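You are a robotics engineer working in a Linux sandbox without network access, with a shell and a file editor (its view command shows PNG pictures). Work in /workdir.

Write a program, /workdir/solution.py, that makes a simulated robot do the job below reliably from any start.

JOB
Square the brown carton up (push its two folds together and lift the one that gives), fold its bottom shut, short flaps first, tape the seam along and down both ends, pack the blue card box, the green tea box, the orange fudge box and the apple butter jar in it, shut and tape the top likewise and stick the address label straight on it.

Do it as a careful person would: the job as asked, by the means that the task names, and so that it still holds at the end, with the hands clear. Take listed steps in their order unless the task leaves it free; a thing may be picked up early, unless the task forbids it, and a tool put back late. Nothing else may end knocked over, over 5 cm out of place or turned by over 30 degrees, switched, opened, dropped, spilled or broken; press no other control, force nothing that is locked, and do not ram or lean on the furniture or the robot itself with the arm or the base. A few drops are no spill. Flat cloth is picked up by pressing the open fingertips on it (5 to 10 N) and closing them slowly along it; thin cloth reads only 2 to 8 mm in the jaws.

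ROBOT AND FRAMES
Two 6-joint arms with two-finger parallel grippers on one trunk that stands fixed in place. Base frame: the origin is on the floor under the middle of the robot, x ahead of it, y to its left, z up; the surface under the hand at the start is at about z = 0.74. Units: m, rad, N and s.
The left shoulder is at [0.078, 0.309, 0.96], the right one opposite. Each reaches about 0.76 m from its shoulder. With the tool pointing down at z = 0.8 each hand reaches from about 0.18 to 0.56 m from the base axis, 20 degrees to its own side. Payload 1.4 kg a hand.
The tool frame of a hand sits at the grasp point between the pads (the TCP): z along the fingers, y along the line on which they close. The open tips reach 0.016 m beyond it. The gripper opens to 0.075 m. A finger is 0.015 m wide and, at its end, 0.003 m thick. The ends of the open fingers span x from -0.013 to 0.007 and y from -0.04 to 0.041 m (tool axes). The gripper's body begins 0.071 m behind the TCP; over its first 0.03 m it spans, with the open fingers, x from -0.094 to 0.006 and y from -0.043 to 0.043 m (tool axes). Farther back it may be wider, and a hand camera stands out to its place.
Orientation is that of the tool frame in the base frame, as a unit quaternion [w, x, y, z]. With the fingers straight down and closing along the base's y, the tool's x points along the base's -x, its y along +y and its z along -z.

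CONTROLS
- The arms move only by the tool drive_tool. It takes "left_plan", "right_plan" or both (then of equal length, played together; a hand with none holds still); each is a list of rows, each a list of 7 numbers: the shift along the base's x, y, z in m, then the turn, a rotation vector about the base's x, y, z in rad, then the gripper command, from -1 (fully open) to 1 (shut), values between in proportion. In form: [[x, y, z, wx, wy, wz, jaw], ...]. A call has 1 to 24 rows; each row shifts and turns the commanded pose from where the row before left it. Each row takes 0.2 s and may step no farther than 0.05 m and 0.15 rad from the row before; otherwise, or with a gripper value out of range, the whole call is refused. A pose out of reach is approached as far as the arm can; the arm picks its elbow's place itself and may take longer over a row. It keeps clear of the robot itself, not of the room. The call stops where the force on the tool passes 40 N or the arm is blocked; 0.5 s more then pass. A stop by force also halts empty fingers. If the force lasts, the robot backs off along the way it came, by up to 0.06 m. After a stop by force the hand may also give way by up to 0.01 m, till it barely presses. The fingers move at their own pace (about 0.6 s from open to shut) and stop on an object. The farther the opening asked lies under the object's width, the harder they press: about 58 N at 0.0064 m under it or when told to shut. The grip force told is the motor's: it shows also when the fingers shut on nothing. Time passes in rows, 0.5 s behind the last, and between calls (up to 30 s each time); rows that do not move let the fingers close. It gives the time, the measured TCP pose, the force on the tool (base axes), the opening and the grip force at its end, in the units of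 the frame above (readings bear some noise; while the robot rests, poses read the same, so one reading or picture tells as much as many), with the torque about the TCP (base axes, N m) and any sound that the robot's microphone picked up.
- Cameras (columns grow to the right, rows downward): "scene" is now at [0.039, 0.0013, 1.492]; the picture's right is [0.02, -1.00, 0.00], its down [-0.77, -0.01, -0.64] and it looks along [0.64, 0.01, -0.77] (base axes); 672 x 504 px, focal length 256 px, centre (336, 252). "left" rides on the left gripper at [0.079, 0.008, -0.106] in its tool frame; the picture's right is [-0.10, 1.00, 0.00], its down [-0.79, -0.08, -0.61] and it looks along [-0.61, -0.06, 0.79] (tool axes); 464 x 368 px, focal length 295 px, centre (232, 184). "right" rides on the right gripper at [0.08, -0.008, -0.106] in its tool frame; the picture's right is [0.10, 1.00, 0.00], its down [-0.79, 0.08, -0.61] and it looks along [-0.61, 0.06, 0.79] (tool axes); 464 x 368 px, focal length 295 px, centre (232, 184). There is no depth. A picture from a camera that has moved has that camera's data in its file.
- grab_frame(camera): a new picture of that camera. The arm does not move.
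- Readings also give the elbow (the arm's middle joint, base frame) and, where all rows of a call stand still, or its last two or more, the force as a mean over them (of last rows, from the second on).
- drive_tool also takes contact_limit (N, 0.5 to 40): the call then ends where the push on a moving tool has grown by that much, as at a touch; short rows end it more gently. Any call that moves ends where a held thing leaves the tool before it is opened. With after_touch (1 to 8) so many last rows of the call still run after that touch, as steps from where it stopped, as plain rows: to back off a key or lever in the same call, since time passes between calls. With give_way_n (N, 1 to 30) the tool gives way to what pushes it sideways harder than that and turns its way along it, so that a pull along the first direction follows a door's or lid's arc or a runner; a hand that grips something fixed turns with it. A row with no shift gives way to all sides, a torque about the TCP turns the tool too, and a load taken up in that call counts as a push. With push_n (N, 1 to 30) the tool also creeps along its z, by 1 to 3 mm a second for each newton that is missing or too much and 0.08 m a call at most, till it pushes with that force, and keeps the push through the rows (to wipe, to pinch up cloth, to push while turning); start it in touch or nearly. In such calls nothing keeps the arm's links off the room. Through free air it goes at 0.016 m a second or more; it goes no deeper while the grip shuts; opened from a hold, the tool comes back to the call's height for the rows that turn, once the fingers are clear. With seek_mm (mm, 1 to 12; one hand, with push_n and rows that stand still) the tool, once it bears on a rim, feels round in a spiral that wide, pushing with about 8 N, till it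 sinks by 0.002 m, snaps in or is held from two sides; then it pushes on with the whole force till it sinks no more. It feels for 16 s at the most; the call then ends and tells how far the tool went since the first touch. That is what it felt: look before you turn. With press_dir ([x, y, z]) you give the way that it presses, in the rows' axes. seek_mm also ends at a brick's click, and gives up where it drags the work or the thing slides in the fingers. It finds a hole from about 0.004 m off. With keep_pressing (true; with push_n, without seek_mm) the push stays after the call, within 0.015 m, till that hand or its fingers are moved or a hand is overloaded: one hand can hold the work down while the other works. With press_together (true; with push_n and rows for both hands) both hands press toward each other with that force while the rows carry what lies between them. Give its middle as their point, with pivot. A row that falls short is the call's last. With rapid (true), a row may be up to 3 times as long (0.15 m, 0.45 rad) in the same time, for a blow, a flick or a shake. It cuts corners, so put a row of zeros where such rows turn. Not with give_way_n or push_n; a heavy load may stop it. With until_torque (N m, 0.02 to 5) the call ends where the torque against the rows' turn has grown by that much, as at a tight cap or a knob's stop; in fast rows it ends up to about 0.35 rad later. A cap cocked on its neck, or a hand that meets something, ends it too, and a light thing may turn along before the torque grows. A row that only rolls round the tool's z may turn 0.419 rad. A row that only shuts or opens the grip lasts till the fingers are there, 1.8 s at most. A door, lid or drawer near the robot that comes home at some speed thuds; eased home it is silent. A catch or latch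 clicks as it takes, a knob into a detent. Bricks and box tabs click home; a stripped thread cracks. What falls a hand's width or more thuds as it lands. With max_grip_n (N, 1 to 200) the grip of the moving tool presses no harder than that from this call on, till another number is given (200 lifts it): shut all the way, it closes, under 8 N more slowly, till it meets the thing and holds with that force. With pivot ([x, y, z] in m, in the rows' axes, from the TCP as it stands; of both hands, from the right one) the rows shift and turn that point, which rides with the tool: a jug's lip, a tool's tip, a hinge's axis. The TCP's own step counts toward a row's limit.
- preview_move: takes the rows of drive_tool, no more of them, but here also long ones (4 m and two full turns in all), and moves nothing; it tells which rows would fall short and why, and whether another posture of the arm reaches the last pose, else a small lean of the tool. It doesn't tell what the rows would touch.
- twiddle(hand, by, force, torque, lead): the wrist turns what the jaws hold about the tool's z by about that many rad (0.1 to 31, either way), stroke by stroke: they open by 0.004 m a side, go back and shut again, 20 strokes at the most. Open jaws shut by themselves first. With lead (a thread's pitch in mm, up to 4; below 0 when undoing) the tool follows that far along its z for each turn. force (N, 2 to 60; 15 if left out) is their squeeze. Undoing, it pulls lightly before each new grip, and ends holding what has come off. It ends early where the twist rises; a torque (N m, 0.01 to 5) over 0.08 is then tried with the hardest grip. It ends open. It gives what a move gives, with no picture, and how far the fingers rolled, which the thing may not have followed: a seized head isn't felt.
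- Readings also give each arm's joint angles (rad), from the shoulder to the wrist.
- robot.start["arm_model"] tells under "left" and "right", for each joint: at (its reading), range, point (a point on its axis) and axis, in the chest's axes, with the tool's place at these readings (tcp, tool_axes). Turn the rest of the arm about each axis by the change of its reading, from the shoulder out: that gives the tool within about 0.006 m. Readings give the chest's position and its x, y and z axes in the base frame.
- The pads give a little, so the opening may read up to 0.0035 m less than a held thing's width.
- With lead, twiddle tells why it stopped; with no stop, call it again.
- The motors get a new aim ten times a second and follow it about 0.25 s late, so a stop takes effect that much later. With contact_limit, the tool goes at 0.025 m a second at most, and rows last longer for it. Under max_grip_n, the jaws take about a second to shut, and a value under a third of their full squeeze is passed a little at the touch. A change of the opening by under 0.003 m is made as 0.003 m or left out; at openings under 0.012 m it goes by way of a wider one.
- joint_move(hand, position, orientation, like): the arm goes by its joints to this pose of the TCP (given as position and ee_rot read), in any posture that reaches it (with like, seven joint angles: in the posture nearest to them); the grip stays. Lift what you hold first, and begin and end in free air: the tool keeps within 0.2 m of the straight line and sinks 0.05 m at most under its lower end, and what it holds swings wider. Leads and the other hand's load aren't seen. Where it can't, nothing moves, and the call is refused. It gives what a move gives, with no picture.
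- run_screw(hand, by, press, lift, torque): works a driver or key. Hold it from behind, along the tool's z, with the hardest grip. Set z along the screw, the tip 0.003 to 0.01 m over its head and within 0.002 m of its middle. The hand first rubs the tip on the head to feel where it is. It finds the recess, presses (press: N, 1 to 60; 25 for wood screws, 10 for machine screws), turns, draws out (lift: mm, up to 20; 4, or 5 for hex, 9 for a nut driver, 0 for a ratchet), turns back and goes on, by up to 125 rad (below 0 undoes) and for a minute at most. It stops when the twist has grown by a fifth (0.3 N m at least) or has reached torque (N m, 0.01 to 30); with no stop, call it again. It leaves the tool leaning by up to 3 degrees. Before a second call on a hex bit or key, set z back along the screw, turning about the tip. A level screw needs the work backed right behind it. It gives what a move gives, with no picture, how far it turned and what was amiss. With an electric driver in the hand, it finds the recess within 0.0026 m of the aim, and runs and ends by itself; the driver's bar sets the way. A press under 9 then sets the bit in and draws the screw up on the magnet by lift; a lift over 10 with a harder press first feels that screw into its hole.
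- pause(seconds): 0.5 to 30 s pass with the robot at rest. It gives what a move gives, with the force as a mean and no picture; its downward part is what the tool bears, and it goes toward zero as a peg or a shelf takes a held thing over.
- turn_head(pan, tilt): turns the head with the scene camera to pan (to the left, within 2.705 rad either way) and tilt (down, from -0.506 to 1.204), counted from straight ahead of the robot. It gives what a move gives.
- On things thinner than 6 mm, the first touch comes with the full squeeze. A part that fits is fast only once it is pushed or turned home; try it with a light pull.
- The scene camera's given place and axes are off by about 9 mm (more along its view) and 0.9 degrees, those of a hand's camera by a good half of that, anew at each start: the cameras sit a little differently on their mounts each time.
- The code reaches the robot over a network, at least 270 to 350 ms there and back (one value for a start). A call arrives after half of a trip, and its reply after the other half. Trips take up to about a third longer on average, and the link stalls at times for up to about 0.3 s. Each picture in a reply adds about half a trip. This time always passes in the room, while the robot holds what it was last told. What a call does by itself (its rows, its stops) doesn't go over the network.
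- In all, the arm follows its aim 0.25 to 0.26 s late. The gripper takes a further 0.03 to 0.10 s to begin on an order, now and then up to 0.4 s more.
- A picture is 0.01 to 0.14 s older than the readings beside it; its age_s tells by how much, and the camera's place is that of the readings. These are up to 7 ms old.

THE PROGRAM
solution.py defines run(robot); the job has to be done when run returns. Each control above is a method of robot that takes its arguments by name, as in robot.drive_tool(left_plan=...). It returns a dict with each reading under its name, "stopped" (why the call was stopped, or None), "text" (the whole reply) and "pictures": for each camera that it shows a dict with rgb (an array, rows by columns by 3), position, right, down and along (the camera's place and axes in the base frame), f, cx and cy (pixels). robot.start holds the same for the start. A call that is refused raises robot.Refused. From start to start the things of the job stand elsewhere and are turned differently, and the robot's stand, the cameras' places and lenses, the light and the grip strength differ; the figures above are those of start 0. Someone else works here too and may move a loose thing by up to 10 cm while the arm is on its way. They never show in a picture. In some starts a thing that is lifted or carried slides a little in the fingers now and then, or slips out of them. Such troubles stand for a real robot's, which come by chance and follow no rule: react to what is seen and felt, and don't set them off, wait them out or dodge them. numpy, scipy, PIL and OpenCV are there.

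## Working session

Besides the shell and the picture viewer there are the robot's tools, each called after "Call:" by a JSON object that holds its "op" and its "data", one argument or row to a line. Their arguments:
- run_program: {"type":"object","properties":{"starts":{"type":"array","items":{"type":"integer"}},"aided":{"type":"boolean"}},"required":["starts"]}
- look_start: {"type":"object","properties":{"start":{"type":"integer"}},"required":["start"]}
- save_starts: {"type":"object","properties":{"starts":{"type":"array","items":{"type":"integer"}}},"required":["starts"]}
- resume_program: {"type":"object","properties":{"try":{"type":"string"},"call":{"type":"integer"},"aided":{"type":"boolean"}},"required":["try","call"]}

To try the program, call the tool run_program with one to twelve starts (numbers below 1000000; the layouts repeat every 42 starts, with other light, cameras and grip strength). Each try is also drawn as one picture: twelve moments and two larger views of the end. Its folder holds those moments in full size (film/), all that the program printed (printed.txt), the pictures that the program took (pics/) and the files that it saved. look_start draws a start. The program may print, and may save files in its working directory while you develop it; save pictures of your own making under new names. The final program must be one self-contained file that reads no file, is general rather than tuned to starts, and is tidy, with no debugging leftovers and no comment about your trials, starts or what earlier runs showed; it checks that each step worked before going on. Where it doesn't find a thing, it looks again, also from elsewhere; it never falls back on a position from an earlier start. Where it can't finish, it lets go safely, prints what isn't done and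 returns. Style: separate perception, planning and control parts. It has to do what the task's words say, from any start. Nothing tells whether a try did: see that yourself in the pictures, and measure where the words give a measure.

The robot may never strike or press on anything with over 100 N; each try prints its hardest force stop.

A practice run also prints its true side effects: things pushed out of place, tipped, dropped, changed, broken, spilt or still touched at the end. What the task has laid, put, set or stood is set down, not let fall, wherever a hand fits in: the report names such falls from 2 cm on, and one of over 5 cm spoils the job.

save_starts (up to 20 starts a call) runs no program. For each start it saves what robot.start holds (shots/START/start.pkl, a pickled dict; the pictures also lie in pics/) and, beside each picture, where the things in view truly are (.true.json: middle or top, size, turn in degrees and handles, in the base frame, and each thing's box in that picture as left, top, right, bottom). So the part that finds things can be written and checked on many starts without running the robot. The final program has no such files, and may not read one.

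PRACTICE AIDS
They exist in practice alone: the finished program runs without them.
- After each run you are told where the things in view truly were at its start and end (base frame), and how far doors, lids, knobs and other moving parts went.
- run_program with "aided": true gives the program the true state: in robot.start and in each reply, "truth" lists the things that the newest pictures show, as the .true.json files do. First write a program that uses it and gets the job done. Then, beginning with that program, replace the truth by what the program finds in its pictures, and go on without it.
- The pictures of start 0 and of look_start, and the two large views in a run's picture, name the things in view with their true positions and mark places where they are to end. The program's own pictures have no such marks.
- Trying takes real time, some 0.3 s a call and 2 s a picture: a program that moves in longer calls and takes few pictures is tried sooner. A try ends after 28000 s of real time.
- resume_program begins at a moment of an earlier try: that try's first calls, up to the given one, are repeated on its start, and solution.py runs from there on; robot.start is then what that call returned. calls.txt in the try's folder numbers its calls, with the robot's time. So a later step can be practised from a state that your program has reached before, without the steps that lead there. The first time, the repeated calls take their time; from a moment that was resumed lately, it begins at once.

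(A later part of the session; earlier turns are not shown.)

View /workdir/v/a.png

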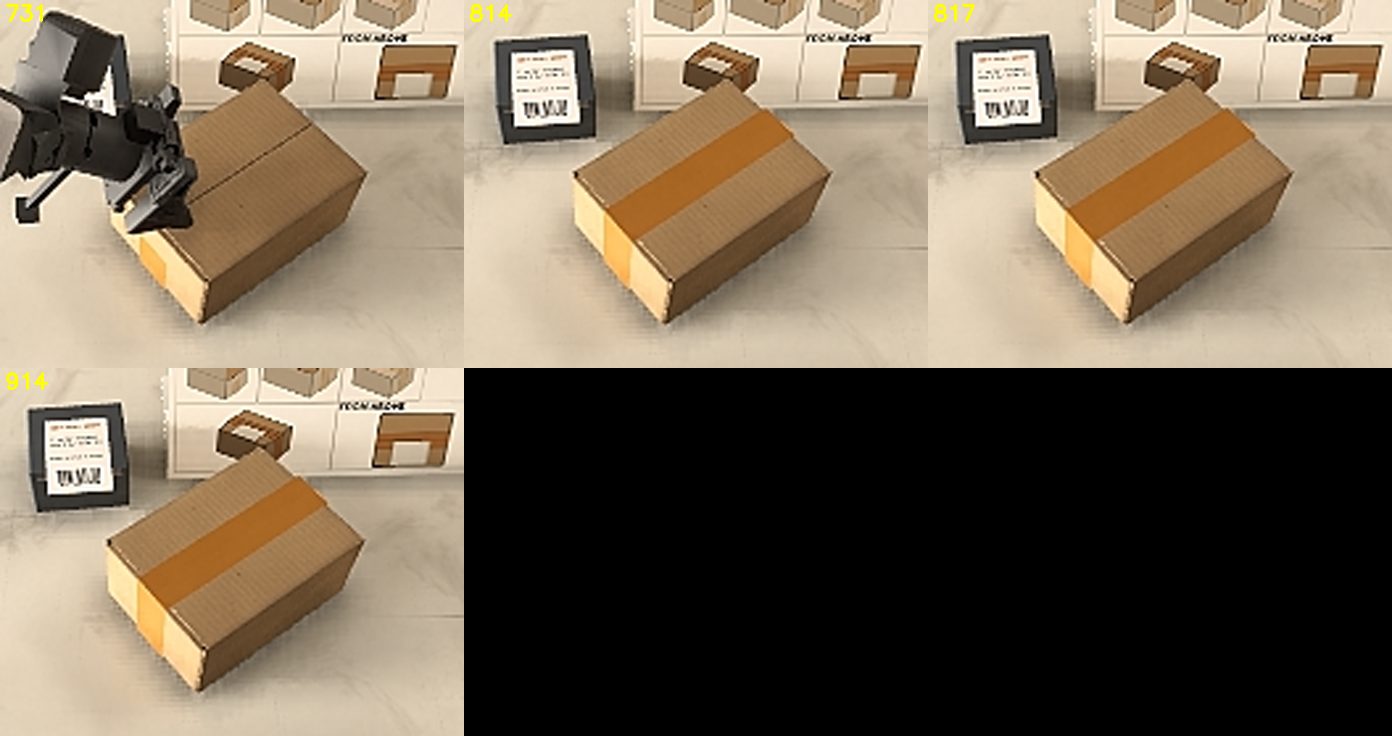

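```bash
cd /workdir; cat t_taped.py; cat > t_taped2.py <<'E'
import core as c, dv, numpy as np, sys
from core import *
np.set_printoptions(precision=2,suppress=True,linewidth=220)
for run in sys.argv[1:]:
  for s,L in dv.logs(run):
    for e in L:
        if e['camera']!='scene' or not e['note'].startswith('tape') or 'state' not in e: continue
        v,S=dv.view_of(e)
        if not all(np.abs(dv.joints(e,a)-Arm.PARKED).max()<.15 for a in ARMS): continue
        t,res=true_carton(e['T'],S.carton)
        if not t or t.far<85 or t.near<85: continue
        carton=replace(t,**SHUT)
        along = np.r_[np.linspace(-0.1, 0.1, 12), [Carton.LONG / 2] * 2][:, None]
        heights = np.r_[[Carton.CARD / 2] * 12, -0.013, -0.03][:, None]
        o=[]
        for ch in (v.tint.sum(-1),v.tint[...,1]):
            seam, card = (ch[v.pixels(carton.rim.at(V(-a, a), along, heights))] for a in (0.011, 0.052))
            o+=['top %.2f (card %.2f)'%((seam[:12].mean(1)-np.median(card[:12])).min(),np.median(card[:12])),'wall',seam[12:].mean(1)-np.median(card[12:]),'(%.2f)'%np.median(card[12:])]
        print(run,s,e['n'],e['note'][9:12],*o)
E
timeout 500 python t_taped2.py 106 | awk '{k=$2 $4; if(k!=p)print; p=k}'; python t_pics.py 106 84 643 646 651 667 670 709
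```

```text
"""t_taped.py RUN.. : the looks after each strip"""
import dv,sys
from core import *
ims=[]
for run in sys.argv[1:]:
 for st,L in dv.logs(run):
  last=None
  for i,e in enumerate(L):
    if not e['note'].startswith('tape') or e['camera']!='scene': continue
    if not all(np.abs(dv.joints(e,a)-Arm.PARKED).max()<.15 for a in ARMS) or i+1>=len(L): continue
    v,S=dv.view_of(e); c=replace(dv.view_of(L[i+1])[1].carton,**SHUT)
    if last and last.apart(c)<.0015: continue
    last=c
    along = np.r_[np.linspace(-0.1, 0.1, 12), [Carton.LONG / 2] * 2][:, None]; heights = np.r_[[Carton.CARD / 2] * 12, -0.013, -0.03][:, None]
    px=[v.pixels(c.rim.at(V(-a,a),along,heights)) for a in (.011,.052)]; seam,card=(v.tint.sum(-1)[p] for p in px)
    print(run,st,e['n'],is_taped(v,c),np.int32((seam.mean(1)-np.median(card))*100))
    x,y=np.int32(v.project(c.rim.origin)); im=cv2.resize(e['pic']['rgb'],None,fx=2.5,fy=2.5,interpolation=cv2.INTER_CUBIC)
    for r,k in zip(px[0][0].ravel()[-4:],px[0][1].ravel()[-4:]): cv2.circle(im,(int(k*2.5+1),int(r*2.5+1)),1,(0,255,0),-1)
    im=im[int(y*2.5)-140:int(y*2.5)+160,int(x*2.5)-165:int(x*2.5)+165].copy(); cv2.putText(im,'%d %d'%(st,e['n']),(3,14),0,.5,(0,0,255),1); ims.append(im)
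dv.mont(ims[:16],4)
106 78 471 bot top 0.70 (card 0.47) wall [0.59 0.59] (0.40) top 0.49 (card 0.28) wall [0.42 0.42] (0.24)
106 79 442 bot top 0.65 (card 0.46) wall [0.62 0.59] (0.38) top 0.46 (card 0.26) wall [0.41 0.39] (0.23)
106 79 864 top top 0.72 (card 0.45) wall [0.53 0.54] (0.36) top 0.50 (card 0.26) wall [0.34 0.35] (0.20)
106 80 437 bot top 0.74 (card 0.45) wall [0.53 0.59] (0.38) top 0.52 (card 0.26) wall [0.34 0.39] (0.23)
106 80 856 top top 0.73 (card 0.45) wall [0.47 0.57] (0.38) top 0.52 (card 0.26) wall [0.3  0.39] (0.23)
106 81 426 bot top 0.79 (card 0.46) wall [0.75 0.72] (0.41) top 0.55 (card 0.28) wall [0.53 0.51] (0.26)
106 82 461 bot top 0.77 (card 0.47) wall [0.59 0.63] (0.42) top 0.55 (card 0.27) wall [0.39 0.42] (0.25)
106 82 879 top top 0.77 (card 0.47) wall [0.47 0.49] (0.42) top 0.56 (card 0.27) wall [0.29 0.31] (0.25)
106 83 465 bot top 0.78 (card 0.46) wall [0.65 0.64] (0.38) top 0.56 (card 0.27) wall [0.45 0.45] (0.24)
106 83 875 top top 0.76 (card 0.46) wall [0.56 0.59] (0.38) top 0.55 (card 0.27) wall [0.38 0.41] (0.24)
106 84 419 bot top 0.80 (card 0.47) wall [-0.02  0.  ] (0.43) top 0.58 (card 0.27) wall [-0.02  0.01] (0.26)
106 85 421 bot top 0.71 (card 0.48) wall [0.78 0.74] (0.41) top 0.50 (card 0.28) wall [0.57 0.53] (0.25)
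106 85 836 top top 0.75 (card 0.47) wall [0.59 0.64] (0.41) top 0.54 (card 0.28) wall [0.4  0.44] (0.26)
106 86 369 bot top 0.63 (card 0.45) wall [0.46 0.5 ] (0.39) top 0.43 (card 0.27) wall [0.3  0.33] (0.24)
106 86 801 top top 0.68 (card 0.46) wall [0.47 0.55] (0.35) top 0.48 (card 0.27) wall [0.31 0.36] (0.22)
106 87 437 bot top 0.69 (card 0.45) wall [0.57 0.68] (0.37) top 0.48 (card 0.26) wall [0.39 0.47] (0.21)
106 87 834 top top 0.75 (card 0.45) wall [0.52 0.61] (0.35) top 0.52 (card 0.26) wall [0.35 0.41] (0.21)
106 88 411 bot top 0.70 (card 0.46) wall [0.46 0.53] (0.25) top 0.48 (card 0.27) wall [0.35 0.41] (0.17)
106 88 814 top top 0.75 (card 0.45) wall [0.43 0.5 ] (0.19) top 0.54 (card 0.27) wall [0.31 0.36] (0.16)
106 89 393 bot top 0.72 (card 0.45) wall [0.76 0.76] (0.32) top 0.51 (card 0.26) wall [0.56 0.56] (0.20)
106 89 817 top top 0.75 (card 0.45) wall [0.57 0.65] (0.32) top 0.52 (card 0.27) wall [0.41 0.46] (0.19)
```

View /workdir/v/a.png

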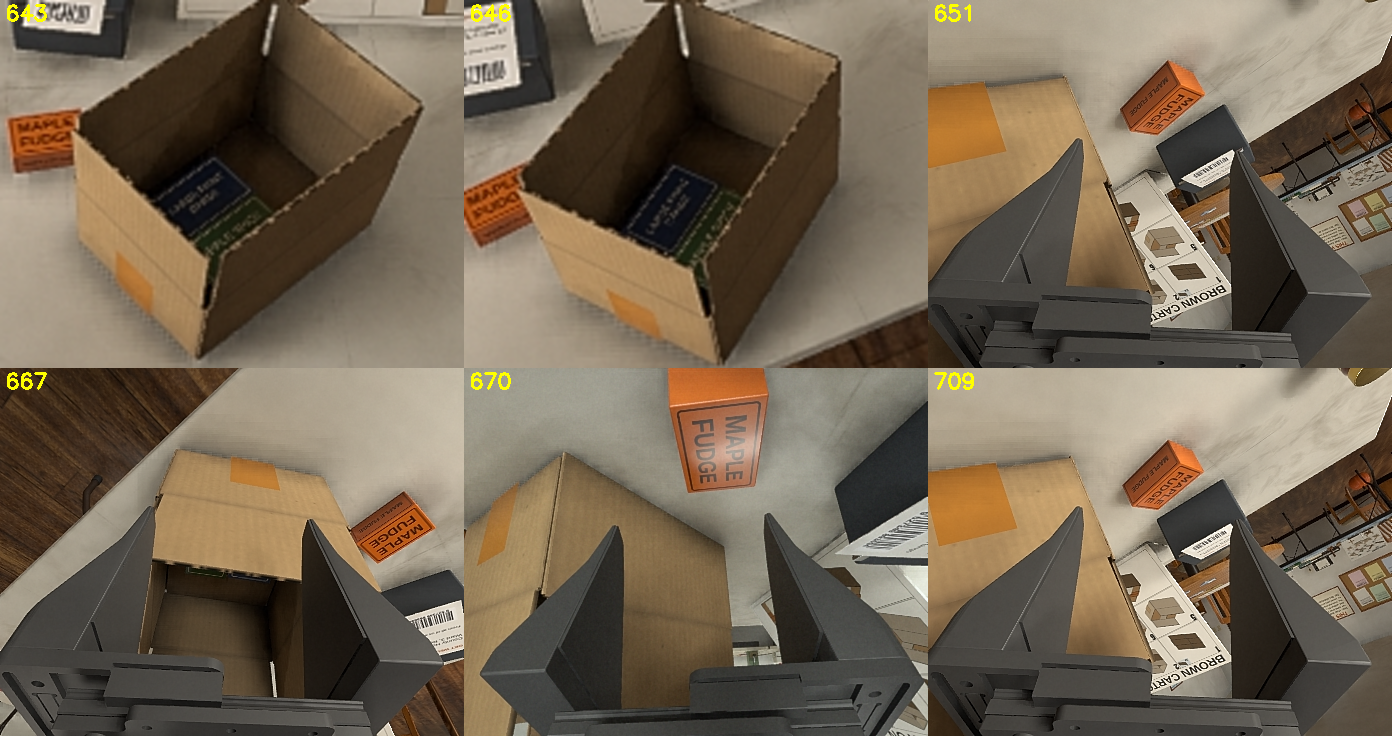

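```bash
cd /workdir; cat src/30_things.py; cat > t_short.py <<'E'
import core as c, dv, numpy as np, pickle, sys
from core import *
run,s=sys.argv[1],int(sys.argv[2])
for st,L in dv.logs(run,s): pass
dv.view_of(L[-1])
K={k[0]:k for k in pickle.load(open(f'runs/{run}_start{s}/calls.pkl','rb'))}
for n in map(int,sys.argv[3:]):
    r=K[n][2]; B={}
    for a in ARMS:
        q=dv.joints(r,a); x,rad=B[a]=a.balls(q,r[a.name+'_finger_gap'],ideal=True)
        d=np.minimum(PLATFORM.distance(x),TRUNK.distance(x))-rad; i=np.argsort(d)[:4]
        print(n,a.name,np.round(q,2).tolist(),[(int(j),int(d[j]*1000),np.int32(x[j]*1000).tolist()) for j in i],len(HAND))
    D=length(B[LEFT][0][:,None]-B[RIGHT][0])-B[LEFT][1][:,None]-B[RIGHT][1]; i,j=np.unravel_index(np.argsort(D,None)[:4],D.shape)
    print('  arms',[(int(a),int(b),int(D[a,b]*1000)) for a,b in zip(i,j)])
E
python t_short.py 106 78 564 565 575 550 | grep right;  python t_short.py 106 84 402 403 690 | grep arms; python trc.py 106 84 392 404
```

```text
# ======================================================================================
# Things
# ======================================================================================

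def disc(radius, *heights):
    angles = np.arange(0, 360, 22.5)
    return np.vstack([vectors(radius * cosd(angles), radius * sind(angles), z) for z in heights])


@dataclass(frozen=True)
class Thing:
    """Something that stands on the table: boxes give its bulk, hulls its outline in a picture."""
    x: float
    y: float
    yaw: float

    @property
    def frame(self):
        return Frame.level(self.x, self.y, self.yaw)

    def boxes(self):
        raise NotImplementedError

    def hulls(self):
        return [box.corners() for box in self.boxes()]

    def holes(self):
        return []

    def points(self, spacing=0.04):
        return np.vstack([box.points(spacing) for box in self.boxes()])

    def apart(self, other):
        return np.hypot(self.x - other.x, self.y - other.y)

    def is_near(self, other, distance, angle):
        return self.apart(other) < distance and abs(self.yaw - other.yaw) < angle

    def toward(self, other, shares):
        """Frames on the way to the place of another."""
        return Frame.level(self.x + (other.x - self.x) * shares, self.y + (other.y - self.y) * shares,
                           self.yaw + (other.yaw - self.yaw) * shares)


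@dataclass(frozen=True)
class Table(Thing):
    """Its frame lies in the middle of the near edge."""
    DEPTH, WIDTH = 0.65, 1.2

    def boxes(self):
        return [self.frame.box((0, -self.WIDTH / 2, -0.03), (self.DEPTH, self.WIDTH / 2, 0))]

    def hulls(self):
        return [self.boxes()[0].corners()[1::2]]

    def inset(self, points):
        """How far points lie within the edges."""
        x, y, _ = np.moveaxis(self.frame.local(points), -1, 0)
        return np.min([x, self.DEPTH - x, self.WIDTH / 2 - np.abs(y)], 0)


@dataclass(frozen=True)
class Leaflet(Thing):
    """A board that leans away from the robot; its frame lies on its foot."""
    WIDTH, HEIGHT, LEAN = 0.42, 0.297, 28

    def boxes(self):
        return [self.frame.child(NIL, Ry(self.LEAN)).box((-0.004, -self.WIDTH / 2, 0),
                                                         (0.05, self.WIDTH / 2, self.HEIGHT))]

    def hulls(self):
        return [self.frame.child(NIL, Ry(self.LEAN)).box((0, -self.WIDTH / 2, 0),
                                                         (0, self.WIDTH / 2, self.HEIGHT)).corners()]


LABEL = V(0.114, 0.076, 0)


@dataclass(frozen=True)
class Feeder(Thing):
    """The label lies on top and juts out toward the frame's -x."""
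    name = 'label feeder'
    HEIGHT, LABEL_AT = 0.075, -0.026

    def boxes(self):
        return [self.frame.box((-0.056, -0.057, 0), (0.056, 0.057, self.HEIGHT)), self.label()]

    def label(self):
        return Box(self.frame.at(self.LABEL_AT, 0, self.HEIGHT), self.frame.axes, LABEL / 2)

    def hulls(self):
        return [self.boxes()[0].corners()]

    def holes(self):
        return [self.label().corners()]


@dataclass(frozen=True)
class Label(Thing):
    """The label on the shut carton, with its long side along the frame's y."""

    def boxes(self):
        return [Box(self.frame.at(0, 0, Carton.WALL + Carton.CARD), self.frame.axes, LABEL[[1, 0, 2]] / 2)]


@dataclass(frozen=True)
class Good(Thing):
    name: str
    size: tuple
    tint: tuple                         # log of red over green and of green over blue
    tolerance: tuple                    # spread in hue and least share of the tint's strength
    round: bool = False
    z: float = TABLE_Z

    @property
    def frame(self):
        return Frame.level(self.x, self.y, self.yaw, self.z)

    def boxes(self):
        long, wide, high = self.size
        return [self.frame.box((-long / 2, -wide / 2, 0), (long / 2, wide / 2, high))]

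    def turns(self, step):
        """Angles by which it is worth turning."""
        return V(0, -45, 45) if self.round else np.arange(-90, 91, step)

    def hulls(self):
        """Of the jar, only the lid."""
        long, _, high = self.size
        return [self.frame.place(disc(long / 2, high - 0.011, high))] if self.round else super().hulls()


GOODS = [Good(0, 0, 0, 'blue card box', (0.09, 0.058, 0.02), (-0.33, -0.55), (0.5, 0.3)),
         Good(0, 0, 0, 'green tea box', (0.1, 0.052, 0.038), (-0.42, 0.46), (0.5, 0.22)),
         Good(0, 0, 0, 'orange fudge box', (0.075, 0.048, 0.03), (0.62, 0.8), (0.4, 0.5)),
         Good(0, 0, 0, 'apple butter jar', (0.048, 0.048, 0.048), (0.17, 0.63), (0.27, 0.4), round=True)]


@dataclass(frozen=True)
class Gun(Thing):
    """The tape gun on its side; its frame lies under the roller, with x from handle to roller."""
    name = 'tape gun'
    ROLL = V(-0.105, 0.06, 0)
    HANDLE = 0.022                      # its width in the jaws
    MIDDLE = 0.029                      # height of the tape's and the handle's middle
    WEIGHT, CENTRE = 4.5, V(-0.155, 0.05, MIDDLE)

    def recentred(self, yaw):
        """The gun as if it had turned from the given yaw about its middle, not about the roller."""
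        x, y, _ = (Rz(yaw) - Rz(self.yaw)) @ self.CENTRE
        return replace(self, x=self.x + x, y=self.y + y)

    def handle(self):
        return self.frame.box((-0.292, 0.02, 0.013), (-0.165, 0.045, 0.045))

    def boxes(self):
        return [self.handle(), self.frame.box((-0.12, -0.013, 0), (0.013, 0.035, 0.056)),
                *[self.frame.child(self.ROLL, Rz(yaw)).box((-0.054, -0.03, 0), (0.054, 0.03, 0.058))
                  for yaw in (0, 60, 120)]]

    def hulls(self):
        """Only the red parts: handle and hub."""
        return [self.handle().corners(), self.frame.place(self.ROLL + disc(0.038, 0.056))]


@dataclass(frozen=True)
class HeldGun:
    """The gun in a hand, and how it has slid and tipped from the grasp that was meant."""
    hand: Frame
    meant: Frame
    slid: float = 0.0
    tipped: float = 0.0

    @property
    def grasp(self):
        """The tool's frame in the gun's."""
        return Frame(self.meant.origin - V(self.slid, 0, 0), Ry(-self.tipped) @ self.meant.axes)

    def hulls(self):
        """Handle, roll, plate, and the tape from the roll to the roller."""
        roller, roll = disc(0.013, 0.005, 0.053), Gun.ROLL + disc(0.053, 0.005, 0.053)
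        plate = np.vstack([disc(0.013, 0), Gun.ROLL + disc(0.03, 0)])
        parts = Gun(0, 0, 0).handle().corners() - TABLE_Z * UP, roll, plate, np.vstack([roller, roll[3::16]])
        return [self.hand.place(self.grasp.local(part)) for part in parts]

    def holes(self):
        return []


@dataclass(frozen=True)
class Carton(Thing):
    """The carton, lying on a long wall or standing on one end, with its frame on the table.

    The lead end faces the robot or is up. Flap angles count inward from straight on; those of the
    lead end are, as it stands, the near, right, far and left flap's.
    """
    standing: bool = False
    shear: float = 2.0                  # angle between the walls: 0 flat, 90 square
    near: float = 0.0
    right: float = 0.0
    far: float = 0.0
    left: float = 0.0
    tail_shut: bool = False

    name = 'carton'
    LONG, WIDE, WALL, FLAP, CARD = 0.2234, 0.1634, 0.101, 0.08, 0.0035

    @property
    def rim(self):
        """Frame in the middle of the upper flaps' hinges, as the carton stands."""
        return self.frame.child(V(0, 0, self.WALL + (0.002 if self.tail_shut else self.FLAP + 0.001)))

    def panels(self):
        """The four corners of each wall, then of each lead flap, then of each open tail flap."""
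        slant = self.WIDE * V(sind(self.shear), -cosd(self.shear), 0)
        first = V(0, self.LONG / 2, 0) - (slant / 2 if self.standing else 0)
        ring = first + np.array([NIL, V(0, -self.LONG, 0), V(0, -self.LONG, 0) + slant, slant])
        start, end = ring, np.roll(ring, -1, 0)
        inward = np.cross(UP, end - start) / length(end - start)[:, None]
        angles = V(self.near, self.right, self.far, self.left)[:, None]
        sunk = V(0, 0.004, 0, 0.004)[:, None] * UP
        reach = self.FLAP * (cosd(angles) * UP + sind(angles) * inward)

        def strip(low, high):
            return np.stack([start + low, end + low, end + high, start + high], 1)
        quads = [strip(-self.WALL * UP, NIL), strip(-sunk, reach - sunk)]
        if not self.tail_shut:
            quads.append(strip(-self.WALL * UP, sunk - (self.WALL + self.FLAP) * UP))
        if self.standing:
            return self.rim.place(np.concatenate(quads))
        return self.frame.child(V(-self.WALL / 2, 0, self.CARD), Ry(-90)).place(np.concatenate(quads))

    def mouth(self):
        """The outer corners of the lead flaps."""
        return self.panels()[4:8, 2:].reshape(-1, 3)

    def hulls(self):
        panels = self.panels()
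        return [*panels, panels[:4, 0] if self.tail_shut else panels[8:, 2]]

    def boxes(self):
        boxes = []
        for a, b, _, d in self.panels():
            u, v = (b - a) / length(b - a), (d - a) / length(d - a)
            boxes.append(Box((b + d) / 2, np.c_[u, v, np.cross(u, v)],
                             V(length(b - a), length(d - a), self.CARD) / 2))
        return boxes


@dataclass
class Scene:
    """What is known to be where."""
    table: Table
    leaflet: Leaflet
    brown_print: np.ndarray             # points of the leaflet that could be taken for the carton
    feeder: Feeder = None
    gun: Gun = None
    carton: Carton = None
    goods: dict = field(default_factory=dict)

    def things(self, *without):
        things = [self.leaflet, self.feeder, self.gun, self.carton, *self.goods.values()]
        return [thing for thing in things if thing and not any(thing is out for out in without)]

    def room(self, *without):
        return Room([box for thing in self.things(*without) for box in thing.boxes()], self.table.boxes())


  arms [(44, 0, 46), (44, 1, 48), (36, 24, 53), (35, 1, 54)]
  arms [(44, 0, 49), (44, 1, 49), (36, 24, 52), (35, 1, 54)]
  arms [(44, 39, -3), (35, 39, 13), (44, 40, 16), (19, 0, 16)]
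392 l 58,55,-5 z-42,-71,-55 g0 F0,0,19 r 20,77,189 z97,-9,-22 g22 F2,0,4  
393 l 57,56,-6 z-42,-71,-55 g0 F0,0,19 r 18,105,185 z97,-10,-21 g22 F0,0,5 rip 
394 l 58,55,-5 z-42,-71,-55 g0 F0,0,19 r 18,130,182 z97,-12,-20 g22 F0,0,2 rip 
395 l 58,55,-5 z-42,-71,-55 g0 F0,1,19 r 19,157,176 z97,-14,-19 g22 F-1,-1,0 rip 
396 l 58,55,-5 z-42,-71,-55 g0 F0,1,19 r 19,167,174 z96,-14,-19 g22 F-1,-1,1  
397 l 58,55,-5 z-42,-71,-55 g0 F0,1,19 r 18,175,176 z97,-14,-18 g22 F0,-1,0 rip 
398 l 58,55,-5 z-42,-71,-55 g0 F0,2,19 r 19,176,177 z97,-13,-18 g22 F-3,-2,-5  
399 l 57,56,-6 z-42,-71,-55 g0 F0,0,20 r 19,189,181 z97,-12,-18 g22 F1,0,-5  
400 l 57,55,-5 z-42,-71,-55 g0 F0,1,19 r 18,202,179 z97,-13,-18 g22 F0,0,-5  
401 l 57,55,-5 z-42,-71,-55 g0 F0,0,20 r 20,213,177 z97,-14,-17 g22 F0,0,-2  
402 l 57,56,-6 z-42,-71,-55 g0 F-1,0,19 r 20,223,164 z97,-15,-17 g22 F-2,-2,-3  
403 l 57,55,-5 z-42,-71,-55 g0 F0,0,19 r 20,224,160 z97,-16,-17 g22 F-1,-1,-4  
404 l 57,51,3 z-43,-72,-52 g0 F2,-4,1 r 20,223,160 z97,-16,-17 g22 F0,0,-4  Traceback (most recent call last):
  File "/workdir/t_short.py", line 10, in <module>
    q=dv.joints(r,a); x,rad=B[a]=a.balls(q,r[a.name+'_finger_gap'],ideal=True)
  File "/workdir/dv.py", line 17, in joints
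    def joints(e,a): return np.array(e[a.name+'_joint angles'])[[0,1,3,4,5,6]]
                                     ~^^^^^^^^^^^^^^^^^^^^^^^^
KeyError: 'left_joint angles'
```

```bash
cd /workdir; python t_short.py 106 78 563 565 575 576 550 | grep right; sed -n 319,396p src/60_scripts.py
```

```text
563 right [0.99, 0.28, 2.09, 0.7, 1.59, -0.28] [(10, 5, [178, -56, 894]), (6, 9, [181, -57, 876]), (18, 13, [173, -53, 914]), (12, 15, [187, -28, 897])] 33
565 right [1.0, 0.32, 2.12, 0.63, 1.59, -0.28] [(18, 0, [172, -52, 896]), (10, 4, [177, -55, 876]), (6, 7, [179, -56, 858]), (22, 11, [182, -18, 897])] 33
575 right [1.0, 0.32, 2.13, 0.64, 1.59, -0.28] [(18, 0, [171, -53, 897]), (10, 3, [176, -57, 877]), (6, 6, [178, -58, 859]), (22, 10, [181, -20, 899])] 33
576 right [1.0, 0.32, 2.13, 0.64, 1.59, -0.28] [(18, 0, [171, -53, 897]), (10, 3, [176, -57, 877]), (6, 6, [178, -58, 859]), (22, 10, [181, -20, 899])] 33
550 right [0.98, 0.73, 1.82, 0.83, 1.53, -0.33] [(6, 15, [187, -43, 806]), (10, 16, [189, -38, 824]), (18, 16, [188, -30, 843]), (4, 18, [188, -48, 787])] 33
GUN_GRASP = Frame(V(-0.187, 0.0325, Gun.MIDDLE - 0.004), tilted(8, 0, 180))
GUN_GAP = 0.062


def in_hand(thing, grasp):
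    """Points of a thing in the frame of the tool that has it by the given grasp."""
    return grasp.local(thing.frame.local(thing.points(0.06)))


def grasping(arm, frame, grasp, gap, *rises):
    """The tool at a grasp of the thing with the given frame, raised by each of the heights."""
    return Path(arm, grasp.origin, grasp.axes, gap, spot=NIL).within(frame).shifted(np.outer(rises, UP))


def plan_gun_lift(gun, room):
    """Take the gun by its handle, as it is held for taping."""
    grasp = Frame(GUN_GRASP.origin[None, None], GUN_GRASP.axes)
    held = in_hand(gun, GUN_GRASP)
    return choose([0], (room.touching(*gun.boxes()[1:]), grasping(RIGHT, gun.frame, grasp, GUN_GAP, 0.09, 0)),
                  (room, replace(grasping(RIGHT, gun.frame, grasp, 0, 0.02, 0.1), held=held)))


def plan_gun_slide(gun, target, room):
    """Slide the gun along the table by its handle."""
    roll, lean = choices((0, 180), (10, 22, 35))
    grasp = Frame(GUN_GRASP.origin + vectors(-0.03 * (roll == 0), 0, 0), tilted(lean, 0, roll))
    frames = gun.toward(target, np.linspace(0, 1, 9))
    return (choose((lean / 30) ** 2, (room.touching(*gun.boxes()[1:]), grasping(RIGHT, gun.frame, grasp, GUN_GAP, 0.09, 0)),
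                   (room, grasping(RIGHT, frames, grasp, 0, 0.002)),
                   (room, grasping(RIGHT, target.frame, grasp, GUN_GAP, 0, 0.09)))
            + sweep(room, frames.place(gun.frame.local(gun.points(0.03))[:, None])[:, 1:]))


def plan_gun_pull(gun, room):
    """Reach over the handle of a gun that is too far off and draw it nearer."""
    lean, askew = choices((20, 30, 40, 50), (0, -15, 15))
    handle = gun.handle().at(0.03, 0, 0)
    side = -np.sign(gun.frame.local(RIGHT.root)[1])
    turn = Rz(heading(handle - RIGHT.root) + askew) @ tilted(lean)
    across = side * (0.012 + sind(lean) / cosd(lean) * V(-0.01, 0.024, 0.024, 0.024, -0.01)
                     + V(0.014, 0.014, -0.05, -0.038, -0.038))
    path = Path(RIGHT, handle + gun.frame.along(0, across, V(0.045, -0.008, -0.008, -0.008, 0.045)), turn)
    return choose((lean / 30) ** 2 + (askew / 20) ** 2, (room.touching(*gun.boxes()), path[:, :2]), (room, path[:, 2:]))


def plan_taping(carton, grasp, room):
    """Roll the tape up the right wall, along the seam and down the left wall, where it is cut."""
    rim, top = carton.rim, replace(carton, near=90, right=90, far=90, left=90).boxes()[:8]
    wall = Carton.LONG / 2 + 0.015
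    upright = np.array([(0, 0, -1), (0, -1, 0), (-1, 0, 0)], float)
    held = in_hand(Gun(0, 0, 0), grasp)
    room = room.touching(*top)
    lowest, = choices((45, 48, 55))

    def phase(*keys):
        y, z, share, sideways, down = np.array(keys, float).T
        turn = Rx((lowest - 92) * share + 2) @ upright @ grasp.axes
        return room, Path(RIGHT, vectors(0, y, z), turn, 0, vectors(0, sideways, -down),
                          grasp.local(Gun.MIDDLE * UP), held).within(rim)
    plan = choose((lowest - 45) / 2,
                  phase((-wall - 0.035, 0.03, 0, 0, 0), (-wall - 0.03, -0.048, 0, 0, 0), (-wall - 0.008, -0.05, 0, 0, 0)),
                  phase(*[(-wall, -0.05, 0, 1.5, 0)] * 2),
                  phase((-wall, -0.05, 0, 5.4, 0), (-wall, -0.008, 0, 5.4, 0)),
                  phase((-wall - 0.004, -0.006, 0, 0, 0), (-wall - 0.004, 0.012, 0, 0, 0), (-0.118, 0.02, 0, 0, 0),
                        (-0.105, 0.02, 0, 0, 0)),
                  phase((-0.105, 0.014, 0, 0, 6), (-0.03, 0.014, 0.05, 0, 6)),
                  phase((0.08, 0.014, 0.8, 0, 6), (0.098, 0.014, 0.8, 0, 6), (0.098, 0.014, 0.8, 0, 1.5)),
                  phase((0.1, 0.018, 0.8, 0, 0), (0.122, 0.018, 0.85, 0, 0), (wall + 0.006, 0.005, 0.9, 0, 0),
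                        (wall + 0.006, -0.008, 1, 0, 0)),
                  phase((wall, -0.008, 1, -6.5, 0), (wall, -0.05, 1, -6.5, 0), (wall, -0.05, 0.65, -5, 0)),
                  phase((wall + 0.015, -0.04, 0.8, 0, 0), (wall + 0.015, 0.05, 0.6, 0, 0), (-0.12, 0.06, 0, 0, 0)))

    toward, tilt, roll, y = choices((45, 30, 60), (45, 58, 70), range(0, 360, 30), (0.05, 0.075))
    press = Path(LEFT, vectors(0.06, y, V(0.035, 0.008, 0.002)), Rz(toward) @ tilted(-tilt, 0, roll), 0,
                 downward([0, 0, 20])).within(rim)
    gun = plan.paths[4][-1:] + plan.paths[5][:1]
    return plan + choose(20 * (y - 0.05) + ((tilt - 45) / 20) ** 2, (room.beside(gun.divided([4]), *plan.paths[6:]), press))
```

```bash
cd /workdir; cat > t_crop.py <<'E'
"""t_crop.py RUN START NAME n.. : crops round a thing"""
import core as c, dv, numpy as np, cv2, sys
from core import *
for s,L in dv.logs(sys.argv[1],sys.argv[2]): pass
ims=[]
for n in map(int,sys.argv[4:]):
    e=min(L,key=lambda e:abs(e['n']-n)); v,S=dv.view_of(e); im=e['pic']['rgb']
    if e['camera']=='scene':
        t,=[t for k,t in e['T'].items() if k.startswith(sys.argv[3])][:1]
        u,w=v.project(V(*t['centre'])).astype(int); im=cv2.resize(np.pad(im,((99,99),(99,99),(0,0)))[w+99-35:w+99+35,u+99-44:u+99+44],(464,368),interpolation=cv2.INTER_CUBIC)
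    im=im.copy(); cv2.putText(im,str(e['n']),(5,20),0,.7,(255,255,0),2); ims.append(im)
dv.mont(ims,min(3,len(ims)))
E
python t_crop.py 106 81 apple 591 593 605; python - <<'E'
import dv
for s,L in dv.logs(106,81):
    for e in L:
        if e['n'] in (591,605): print({k:v for k,v in e['T']['apple butter jar'].items()})
E
```

```text
{'name': 'apple butter jar', 'centre': [0.53, 0.256, 0.764], 'size': [0.048, 0.048, 0.048], 'yaw': -126.0, 'tilt': 0, 'foot_top_z': [0.74, 0.788]}
{'name': 'apple butter jar', 'centre': [0.462, 0.152, 0.764], 'size': [0.048, 0.048, 0.048], 'yaw': -93.0, 'tilt': 90, 'foot_top_z': [0.73, 0.798]}
```

View /workdir/v/a.png

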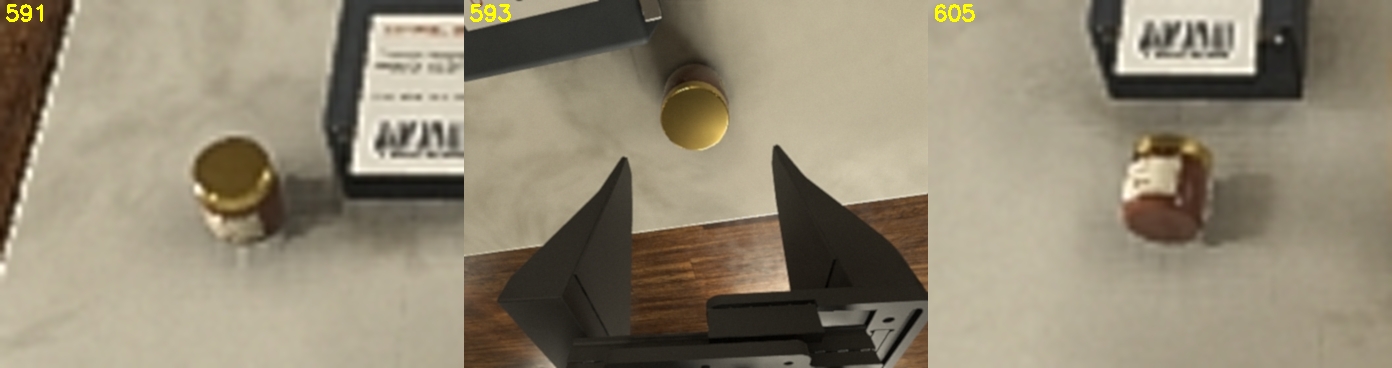

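```bash
cd /workdir; grep -n "class Setback" -A4 src/10_geometry.py; sed -n 1,30p src/10_geometry.py; cat t_places.py; cat t_surv2.py
```

```text
20:class Setback(Exception):
21-    """A step did not go as it should; it may be tried again."""
22-
23-
24-# ======================================================================================
"""Erect a flat carton, tape its bottom, pack four goods, tape its top and label it.

Parts: geometry, robot model, things, perception, planning, control, the job.
Units are m, N and s; joint angles are in rad and all other angles in degrees.
A carton's frame has x pointing away from the robot, y along the seam to the left, z up.
"""
import itertools
import re
from collections import Counter
from contextlib import suppress
from dataclasses import dataclass, field, replace

import cv2
import numpy as np
from scipy.optimize import least_squares
from scipy.spatial import cKDTree
from scipy.spatial.transform import Rotation


class Setback(Exception):
    """A step did not go as it should; it may be tried again."""


# ======================================================================================
# Geometry
# ======================================================================================

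def V(*values):
    return np.array(values, float)

from core import *
import pickle,time,sys
LAY=pickle.load(open('layouts.pkl','rb'))
def scene(n):
    tb,lf,fd,gun,ct,*G=LAY[n]; ct=Carton(*ct); tb=Table(*tb)
    lf=Leaflet(*lf) if lf else Leaflet(tb.x+.42,tb.y-.02,0)
    gun=Gun(*gun) if gun else Gun(max(tb.x+.36,ct.x+.14),ct.y-.43,0)
    return Scene(tb,lf,None,Feeder(*fd),gun,ct,{g.name:replace(g,x=x,y=y,yaw=w) for g,(x,y,w) in zip(GOODS,G)})
import core,collections
_cheapest=core.cheapest
def cheapest(options,planner,compare=10):
    C=collections.Counter()
    def p(o):
        try: return planner(o)
        except Setback as e: C[str(e)[:60]]+=1; raise
    try: return _cheapest(options,p,compare)
    except Setback:
        if len(options)>2: raise Setback(str(dict(C)))
        raise
core.cheapest=cheapest
f=lambda t:'%2.0f %3.0f %3.0f'%(t.x*100,t.y*100,t.yaw)
if __name__=='__main__':
  for n in map(int,sys.argv[1:]) if sys.argv[1:] else range(42):
    import os; E=eval(os.environ.get('E','[0]*6')); C=Calibration(); u=np.r_[np.radians(E)/C.ZEROS,0,0,0]
    for a in ARMS: a.errors=C.errors(a,np.r_[[0]*6,u,u])
    S=scene(n); t=time.time(); out='%2d '%n
    try:
        d=min(.64-S.leaflet.x,.036)
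        if d>=.01:
            try: plan_leaflet_push(S.leaflet,d,S.room(S.leaflet)); S.leaflet=replace(S.leaflet,x=S.leaflet.x+d); out+='P'
            except Setback as e: out+='[%s]'%e
        out+=' L%3.0f,%3.0f '%(S.leaflet.x*1000,(S.table.x+.65-S.leaflet.x)*1000)
        P=choose_places(S); z=plan_squaring(P.flat,S.room(S.carton,S.gun,*S.goods.values())); out+='c%.0f '%z.cost; out+=' | '.join(f(c) for c in(P.flat,P.upturned,P.upright))+(' stay' if P.flat is S.carton else '     ')
        home=S.gun; c0=S.carton
        try: S.gun=plan_gun_clearing(S,P); out+=' g1' if S.gun is not home else ''
        except Setback: S.carton=P.flat; S.gun=plan_gun_clearing(S,P); out+=' cg1'
        if S.carton is c0 and P.flat is not c0: plan_drag(c0,P.flat,S.room(c0,*S.goods.values()))
        S.carton=P.flat; out+=' q%.0f'%plan_squaring(P.flat,S.room(P.flat,*S.goods.values())).cost
        S.carton=P.upturned
        try: g=plan_gun_parking(S,P.sealing,P.upturned); out+=' g2' if g is not S.gun else ''; S.gun=g; out+=' '+f(g)
        except Setback: out+=' PULL'
        S.carton=c0; out+=' clear '
        for g in sorted(S.goods.values(),key=lambda g:-g.y):
            if in_the_way(g,P.needed) or not is_feasible(plan_fetching,g,S,P.upright): out+='' if in_the_way(g,P.needed) else '*'; S.goods[g.name],pl=plan_clearing(g,S,P.needed,P.upright); out+=g.name[0]+pl.paths[0].arm.name[0].upper()
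        S.carton=P.upright; out+=' pack '
        for name in STOWAGE:
            g=S.goods[name]
            try: plan_packing(g,S.carton,S.room(g,S.carton)); out+=name[0]
            except Setback:
                try: plan_passing(g,S)
                except Setback:
                    for o in list(S.goods.values()):
                        if o is not g and in_the_way(o,stage(S.table)): S.goods[o.name],_=plan_clearing(o,S,stage(S.table),P.upright); out+='(%s)'%o.name[0]
                    plan_passing(g,S)
                out+=name[0].upper()
            del S.goods[name]
    except Setback as e:
        import traceback; out+=' !! %s %s'%(e,[fr.name for fr in traceback.extract_tb(e.__traceback__)][1:3])
    print(out,'%.0fs'%(time.time()-t),flush=True)
"""the survey on the parked pictures of runs"""
import core as c, dv, numpy as np, sys
from core import *
qs=[]
for run in sys.argv[1:]:
  for s,L in dv.logs(run):
    e=[e for e in L if e['camera']=='scene' and 'state' in e and np.abs(dv.joints(e,RIGHT)-Arm.PARKED).max()<.15 and np.abs(dv.joints(e,LEFT)-Arm.PARKED).max()<.15][1]
    v,_=dv.view_of(e); eye=Eye(None); eye.view=lambda *a:v; eye.latest=v
    try: S=eye.survey()
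    except Setback as x: print(s,x); continue
    q=[]
    for g in (S.feeder,S.gun,*S.goods.values()):
        tt=true_thing(e['T'],g); a=Fit(v,2*likeness(v,g)-1,[g]).quality(g); q.append(a[0]-2*a[1])
        if tt and (g.apart(tt)>.009): print(s,g.name,diff(g,tt))
    t,_=true_carton(e['T'],S.carton)
    if t and t.apart(S.carton)>.007: print(s,'carton',diff(S.carton,t))
    qs.append(q)
np.set_printoptions(precision=2); print(np.percentile(qs,[0,10,50],axis=0))
```

```bash
cd /workdir; cat > /tmp/e1.py <<'E'
from ed import *
sub('10','''class Setback(Exception):
    """A step did not go as it should; it may be tried again."""
''','''class Setback(Exception):
    """A step did not go as it should; it may be tried again."""


class Shortfall(Setback):
    """The robot has left out part of a move, as out of reach or too near to itself."""
''')
sub('20','''        self.errors = np.zeros(9)

''','''        self.errors = np.zeros(9)
        self.caution = 0.0                  # more distance to keep from the robot itself

''')
sub('20','''TRUNK.distance(centres)) - radii).min(-1)''','''TRUNK.distance(centres)) - radii).min(-1) - self.caution''')
sub('50','''- radius - self.SELF_MARGIN)''','''- radius - self.SELF_MARGIN - arm.caution)''')
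sub('70',"raise Setback(f'the {short[0][0]} arm fell short')","raise Shortfall(f'the {short[0][0]} arm fell short')")
between('80','    def attempt(self','    def recover(self','''    def attempt(self, name, step):
        """Try a step till it works. After a shortfall it is planned with more distance from the robot."""
        caution = 0
        for _ in range(self.TRIES):
            LEFT.caution = RIGHT.caution = caution
            try:
                step()
                return True
            except Setback as setback:
                print(f'Trying to {name}: {setback}.')
                caution = caution + 0.005 if isinstance(setback, Shortfall) else 0
                LEFT.caution = RIGHT.caution = 0
                self.recover()
        return False

''')
sub('80','TRIES = 5','TRIES = 8')
sub('80','''        if driver.gap(arm) < 0.01:
            self.carried.pop(arm, None)
            driver.unload(arm)
''','''        if not self.holds(arm):
            self.carried.pop(arm, None)
            driver.unload(arm)
''')
sub('80','''    def pick_up(self, thing, take, lift, width, force):
        """Take a thing that reads so wide in the jaws and lift it."""
''','''    def holds(self, arm):
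        return arm in self.carried and abs(self.driver.gap(arm) - self.carried[arm][0].width) < 0.008

    def pick_up(self, thing, take, lift, force):
''')
sub('80','''        if abs(driver.grip(arm, 0, force) - width) > 0.008:
''','''        driver.grip(arm, 0, force)
        if not self.holds(arm):
''')
sub('80','''        if abs(driver.gap(arm) - width) > 0.008:
''','''        if not self.holds(arm):
''')
sub('80','take, lift, good.size[1], self.GOODS_GRIP','take, lift, self.GOODS_GRIP',2)
sub('80','take, lift, Gun.HANDLE, 200','take, lift, 200')
sub('80','- Gun.HANDLE)','- gun.width)')
sub('30','''    name = 'tape gun'
    ROLL = V(-0.105, 0.06, 0)
    HANDLE = 0.022                      # its width in the jaws
''','''    name, width = 'tape gun', 0.022     # as its handle reads in the jaws
    ROLL = V(-0.105, 0.06, 0)
''')
sub('30','''        return Frame.level(self.x, self.y, self.yaw, self.z)

''','''        return Frame.level(self.x, self.y, self.yaw, self.z)

    @property
    def width(self):
        return self.size[1]

''')
sub('80','''        return self.eye.hand_view(RIGHT)

    def locate''','''        view = self.eye.hand_view(RIGHT)
        self.park(RIGHT)
        return view

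    def locate''')
between('40','def likeness(view','def guesses_at','''def thing_evidence(view, scene, thing):
    """What speaks for a good, the feeder or the gun; the standing carton may hide part of it."""
    if isinstance(thing, Good):
        alike = filled(view.tinted(thing.tint, *thing.tolerance))
    else:
        alike = view.dark() if isinstance(thing, Feeder) else filled(view.red())
    carton = scene.carton
    return np.where(view.mask(carton.hulls() if carton and carton.standing else [], 2), 0, 2 * alike - 1)


''')
between('40','def find_thing(view','def carton_evidence','''def find_thing(view, scene, thing):
    """The best fit of a good, the feeder or the gun at the free places that have its colour, the nearer the better."""
    evidence, printed = thing_evidence(view, scene, thing), view.mask(scene.leaflet.hulls())
    taken = [box for other in (scene.gun, *scene.goods.values()) if other and other.name != thing.name
             for box in other.boxes()]

    def is_free(place):
        return (scene.table.inset(place) > 0 and not printed[view.pixels(place)]
                and all(box.distance(V(*place[:2], TABLE_Z + 0.015)) > 0.01 for box in taken))
    height = 0.8 * thing.points()[:, 2].max() + 0.2 * TABLE_Z
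    found = []
    for place in list(filter(is_free, view.blobs((evidence + 1) / 2, height, 4e-4)))[:4]:
        guesses = guesses_at(thing, place)
        best = Fit(view, evidence, guesses).refine(guesses, PLACE)
        inside, around = Fit(view, evidence, [best]).quality(best)
        if is_free(best.points().mean(0)) and inside - 2 * around > (0.05 if isinstance(thing, Feeder) else 0.2):
            found.append((inside - 2 * around - min(best.apart(thing), 0.2), best))
    return max(found, key=lambda pair: pair[0], default=(0, None))[1]


''')
sub('40','else 2 * likeness(view, thing) - 1','else thing_evidence(view, scene, thing)')
between('75','        scene, carton = self.scene, self.scene.carton','    def carton(self','''        return self.find(thing.name, lambda view: find_thing(view, self.scene, thing), view or self.view())

''')
between('40','    along = np.r_[np.linspace(-0.1','def is_packed','''    def is_orange(along, heights):
        seam, card = (view.tint.sum(-1)[view.pixels(carton.rim.at(V(-across, across), along, heights))]
                      for across in (0.011, 0.052))
        return (seam.mean(1) > np.median(card) + 0.22).all()
    return (is_orange(np.linspace(-0.1, 0.1, 12)[:, None], Carton.CARD / 2)
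            and is_orange(Carton.LONG / 2, V(-0.013, -0.03)[:, None]))


''')
E
PYTHONPATH=/workdir python /tmp/e1.py; sed -i 's/2\*likeness(v,g)-1/thing_evidence(v,S,g)/' t_surv2.py; python build.py e_job.py ORACLE=False TRIES=6; grep -n "likeness(" src/*.py | head; grep -n "Gun.HANDLE" src/* *.py | grep -v "^solution\|^core" | head -3
cat > t_things.py <<'E'
"""t_things.py RUN.. : every thing looked for in the parked scene pictures, against the truth"""
import core as c, dv, numpy as np, sys
from core import *
n=0
for run in sys.argv[1:]:
  for s,L in dv.logs(run):
    last=None
    for e in L:
        if e['camera']!='scene' or 'state' not in e or not all(np.abs(dv.joints(e,a)-Arm.PARKED).max()<.15 for a in ARMS): continue
        if not e['note'].startswith(('pack','stick','put')) or e['note']==last: continue
        v,S=dv.view_of(e); last=e['note']
        S.carton=true_carton(e['T'],S.carton)[0] or S.carton
        for g in [*S.goods.values()]+[S.gun,S.feeder]*e['note'].startswith(('pack the b','stick')):
            t=true_thing(e['T'],g)
            if not t: continue
            f=find_thing(v,S,g); n+=1
            if f is None or f.apart(t)>.007 or (abs(wrapped(f.yaw-t.yaw,180))>5 and not getattr(t,'round',0)): print(run,s,e['n'],g.name,diff(f,t))
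print(n)
E
export OMP_NUM_THREADS=1; (timeout 560 python t_things.py 106 > /tmp/a.txt 2>&1 &  timeout 560 python t_surv2.py 106 100; wait); cat /tmp/a.txt
```

```text
[[0.31 0.41 0.62 0.7  0.54 0.55]
 [0.37 0.72 0.66 0.78 0.57 0.59]
 [0.54 0.8  0.73 0.82 0.66 0.65]]
106 79 482 apple butter jar -8,-1,-3
106 79 506 apple butter jar -7,-1,-0
106 79 547 apple butter jar -8,-1,14
106 79 586 apple butter jar -7,-1,-3
106 88 453 orange fudge box -1,-4,-7
106 88 479 orange fudge box -2,-3,-7
106 88 521 orange fudge box -2,-4,-8
139
```

```bash
cd /workdir; sed -n 53,62p src/60_scripts.py; cat > t_l6.py <<'E'
from t_places import *
import t_places
L=list(t_places.LAY[6]); print(L[:5]); print(sorted([tuple(np.round(l[2],3)) for l in (LAY.values() if isinstance(LAY,dict) else LAY)],key=lambda f:f[0]+f[1])[:8])
for dx,dy in eval(sys.argv[1]):
    S=scene(6); S.leaflet=replace(S.leaflet,x=.638); S.feeder=replace(S.feeder,x=S.feeder.x+dx,y=S.feeder.y+dy); t=time.time()
    try: P=choose_places(S); print(dx,dy,' | '.join(f(c) for c in(P.flat,P.upturned,P.upright)),'%.0fs'%(time.time()-t),flush=True)
    except Setback as e:
        import traceback; print(dx,dy,e,[(fr.name,fr.lineno) for fr in traceback.extract_tb(e.__traceback__)][1:3],flush=True)
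E
export OMP_NUM_THREADS=1; (timeout 500 python t_l6.py "[(0,.042),(.03,.03),(.042,0)]" > /tmp/a.txt 2>&1 & timeout 500 python t_l6.py "[(.015,.04),(.03,.06),(.05,.1)]"; wait); tail -3 /tmp/a.txt
```

```text
def plan_leaflet_push(leaflet, distance, room):
    """The right fingertips push the board back by its middle, low down."""
    target = replace(leaflet, x=leaflet.x + distance)
    lean, = choices((35, 50, 65))
    spot = leaflet.frame.child(NIL, Ry(leaflet.LEAN)).at(0, 0, 0.06)
    path = Path(RIGHT, spot + vectors(V(-0.03, -0.015, distance, distance - 0.03), 0, V(0.04, 0, 0, 0.03)), tilted(lean))
    return (choose(lean / 30, (room.touching(*leaflet.boxes()), path[:, :2]), (room.touching(*target.boxes()), path[:, 2:]))
            + sweep(room, target.points()))


[(np.float64(0.1913385597208228), np.float64(-0.3007079180725608), np.float64(-0.3151104908951153)), (np.float64(0.6019595982869391), np.float64(-0.25248774505839017), np.float64(-10.324241069827767)), (np.float64(0.49200000000000005), np.float64(0.014), 0.0), (np.float64(0.5711587366139781), np.float64(-0.6470389157150765), np.float64(9.163614404559747)), (np.float64(0.4205620630933707), np.float64(-0.2672627895432029), -8.0)]
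[(np.float64(0.492), np.float64(0.014), np.float64(0.0)), (np.float64(0.667), np.float64(-0.066), np.float64(0.0)), (np.float64(0.606), np.float64(0.003), np.float64(10.0)), (np.float64(0.545), np.float64(0.075), np.float64(32.0)), (np.float64(0.556), np.float64(0.069), np.float64(23.0)), (np.float64(0.641), np.float64(-0.01), np.float64(0.0)), (np.float64(0.511), np.float64(0.129), np.float64(-10.0)), (np.float64(0.636), np.float64(0.017), np.float64(-8.0))]
0.015 0.04 {'there is no room to move the thing': 1407, 'the left hand has no room for the move': 86, 'the right hand has no room for the move': 48, "the place is too near the table's edge": 28} [('choose_places', 1838), ('cheapest', 18)]
0.03 0.06 42 -27  -8 | 44 -13  34 | 45 -13  38 14s
0.05 0.1 42 -27  -8 | 44 -11  38 | 47 -11  38 12s
0 0.042 {'there is no room to move the thing': 1408, 'the left hand has no room for the move': 86, 'the right hand has no room for the move': 47, "the place is too near the table's edge": 28} [('choose_places', 1838), ('cheapest', 18)]
0.03 0.03 {'there is no room to move the thing': 415, 'the right hand has no room for the move': 149, 'the left hand has no room for the move': 10, "the place is too near the table's edge": 48, 'the right hand has no reach for the move': 2} [('choose_places', 1834), ('plan_turning', 1792)]
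0.042 0 42 -27  -8 | 42 -15  34 | 45 -17  34 26s
```

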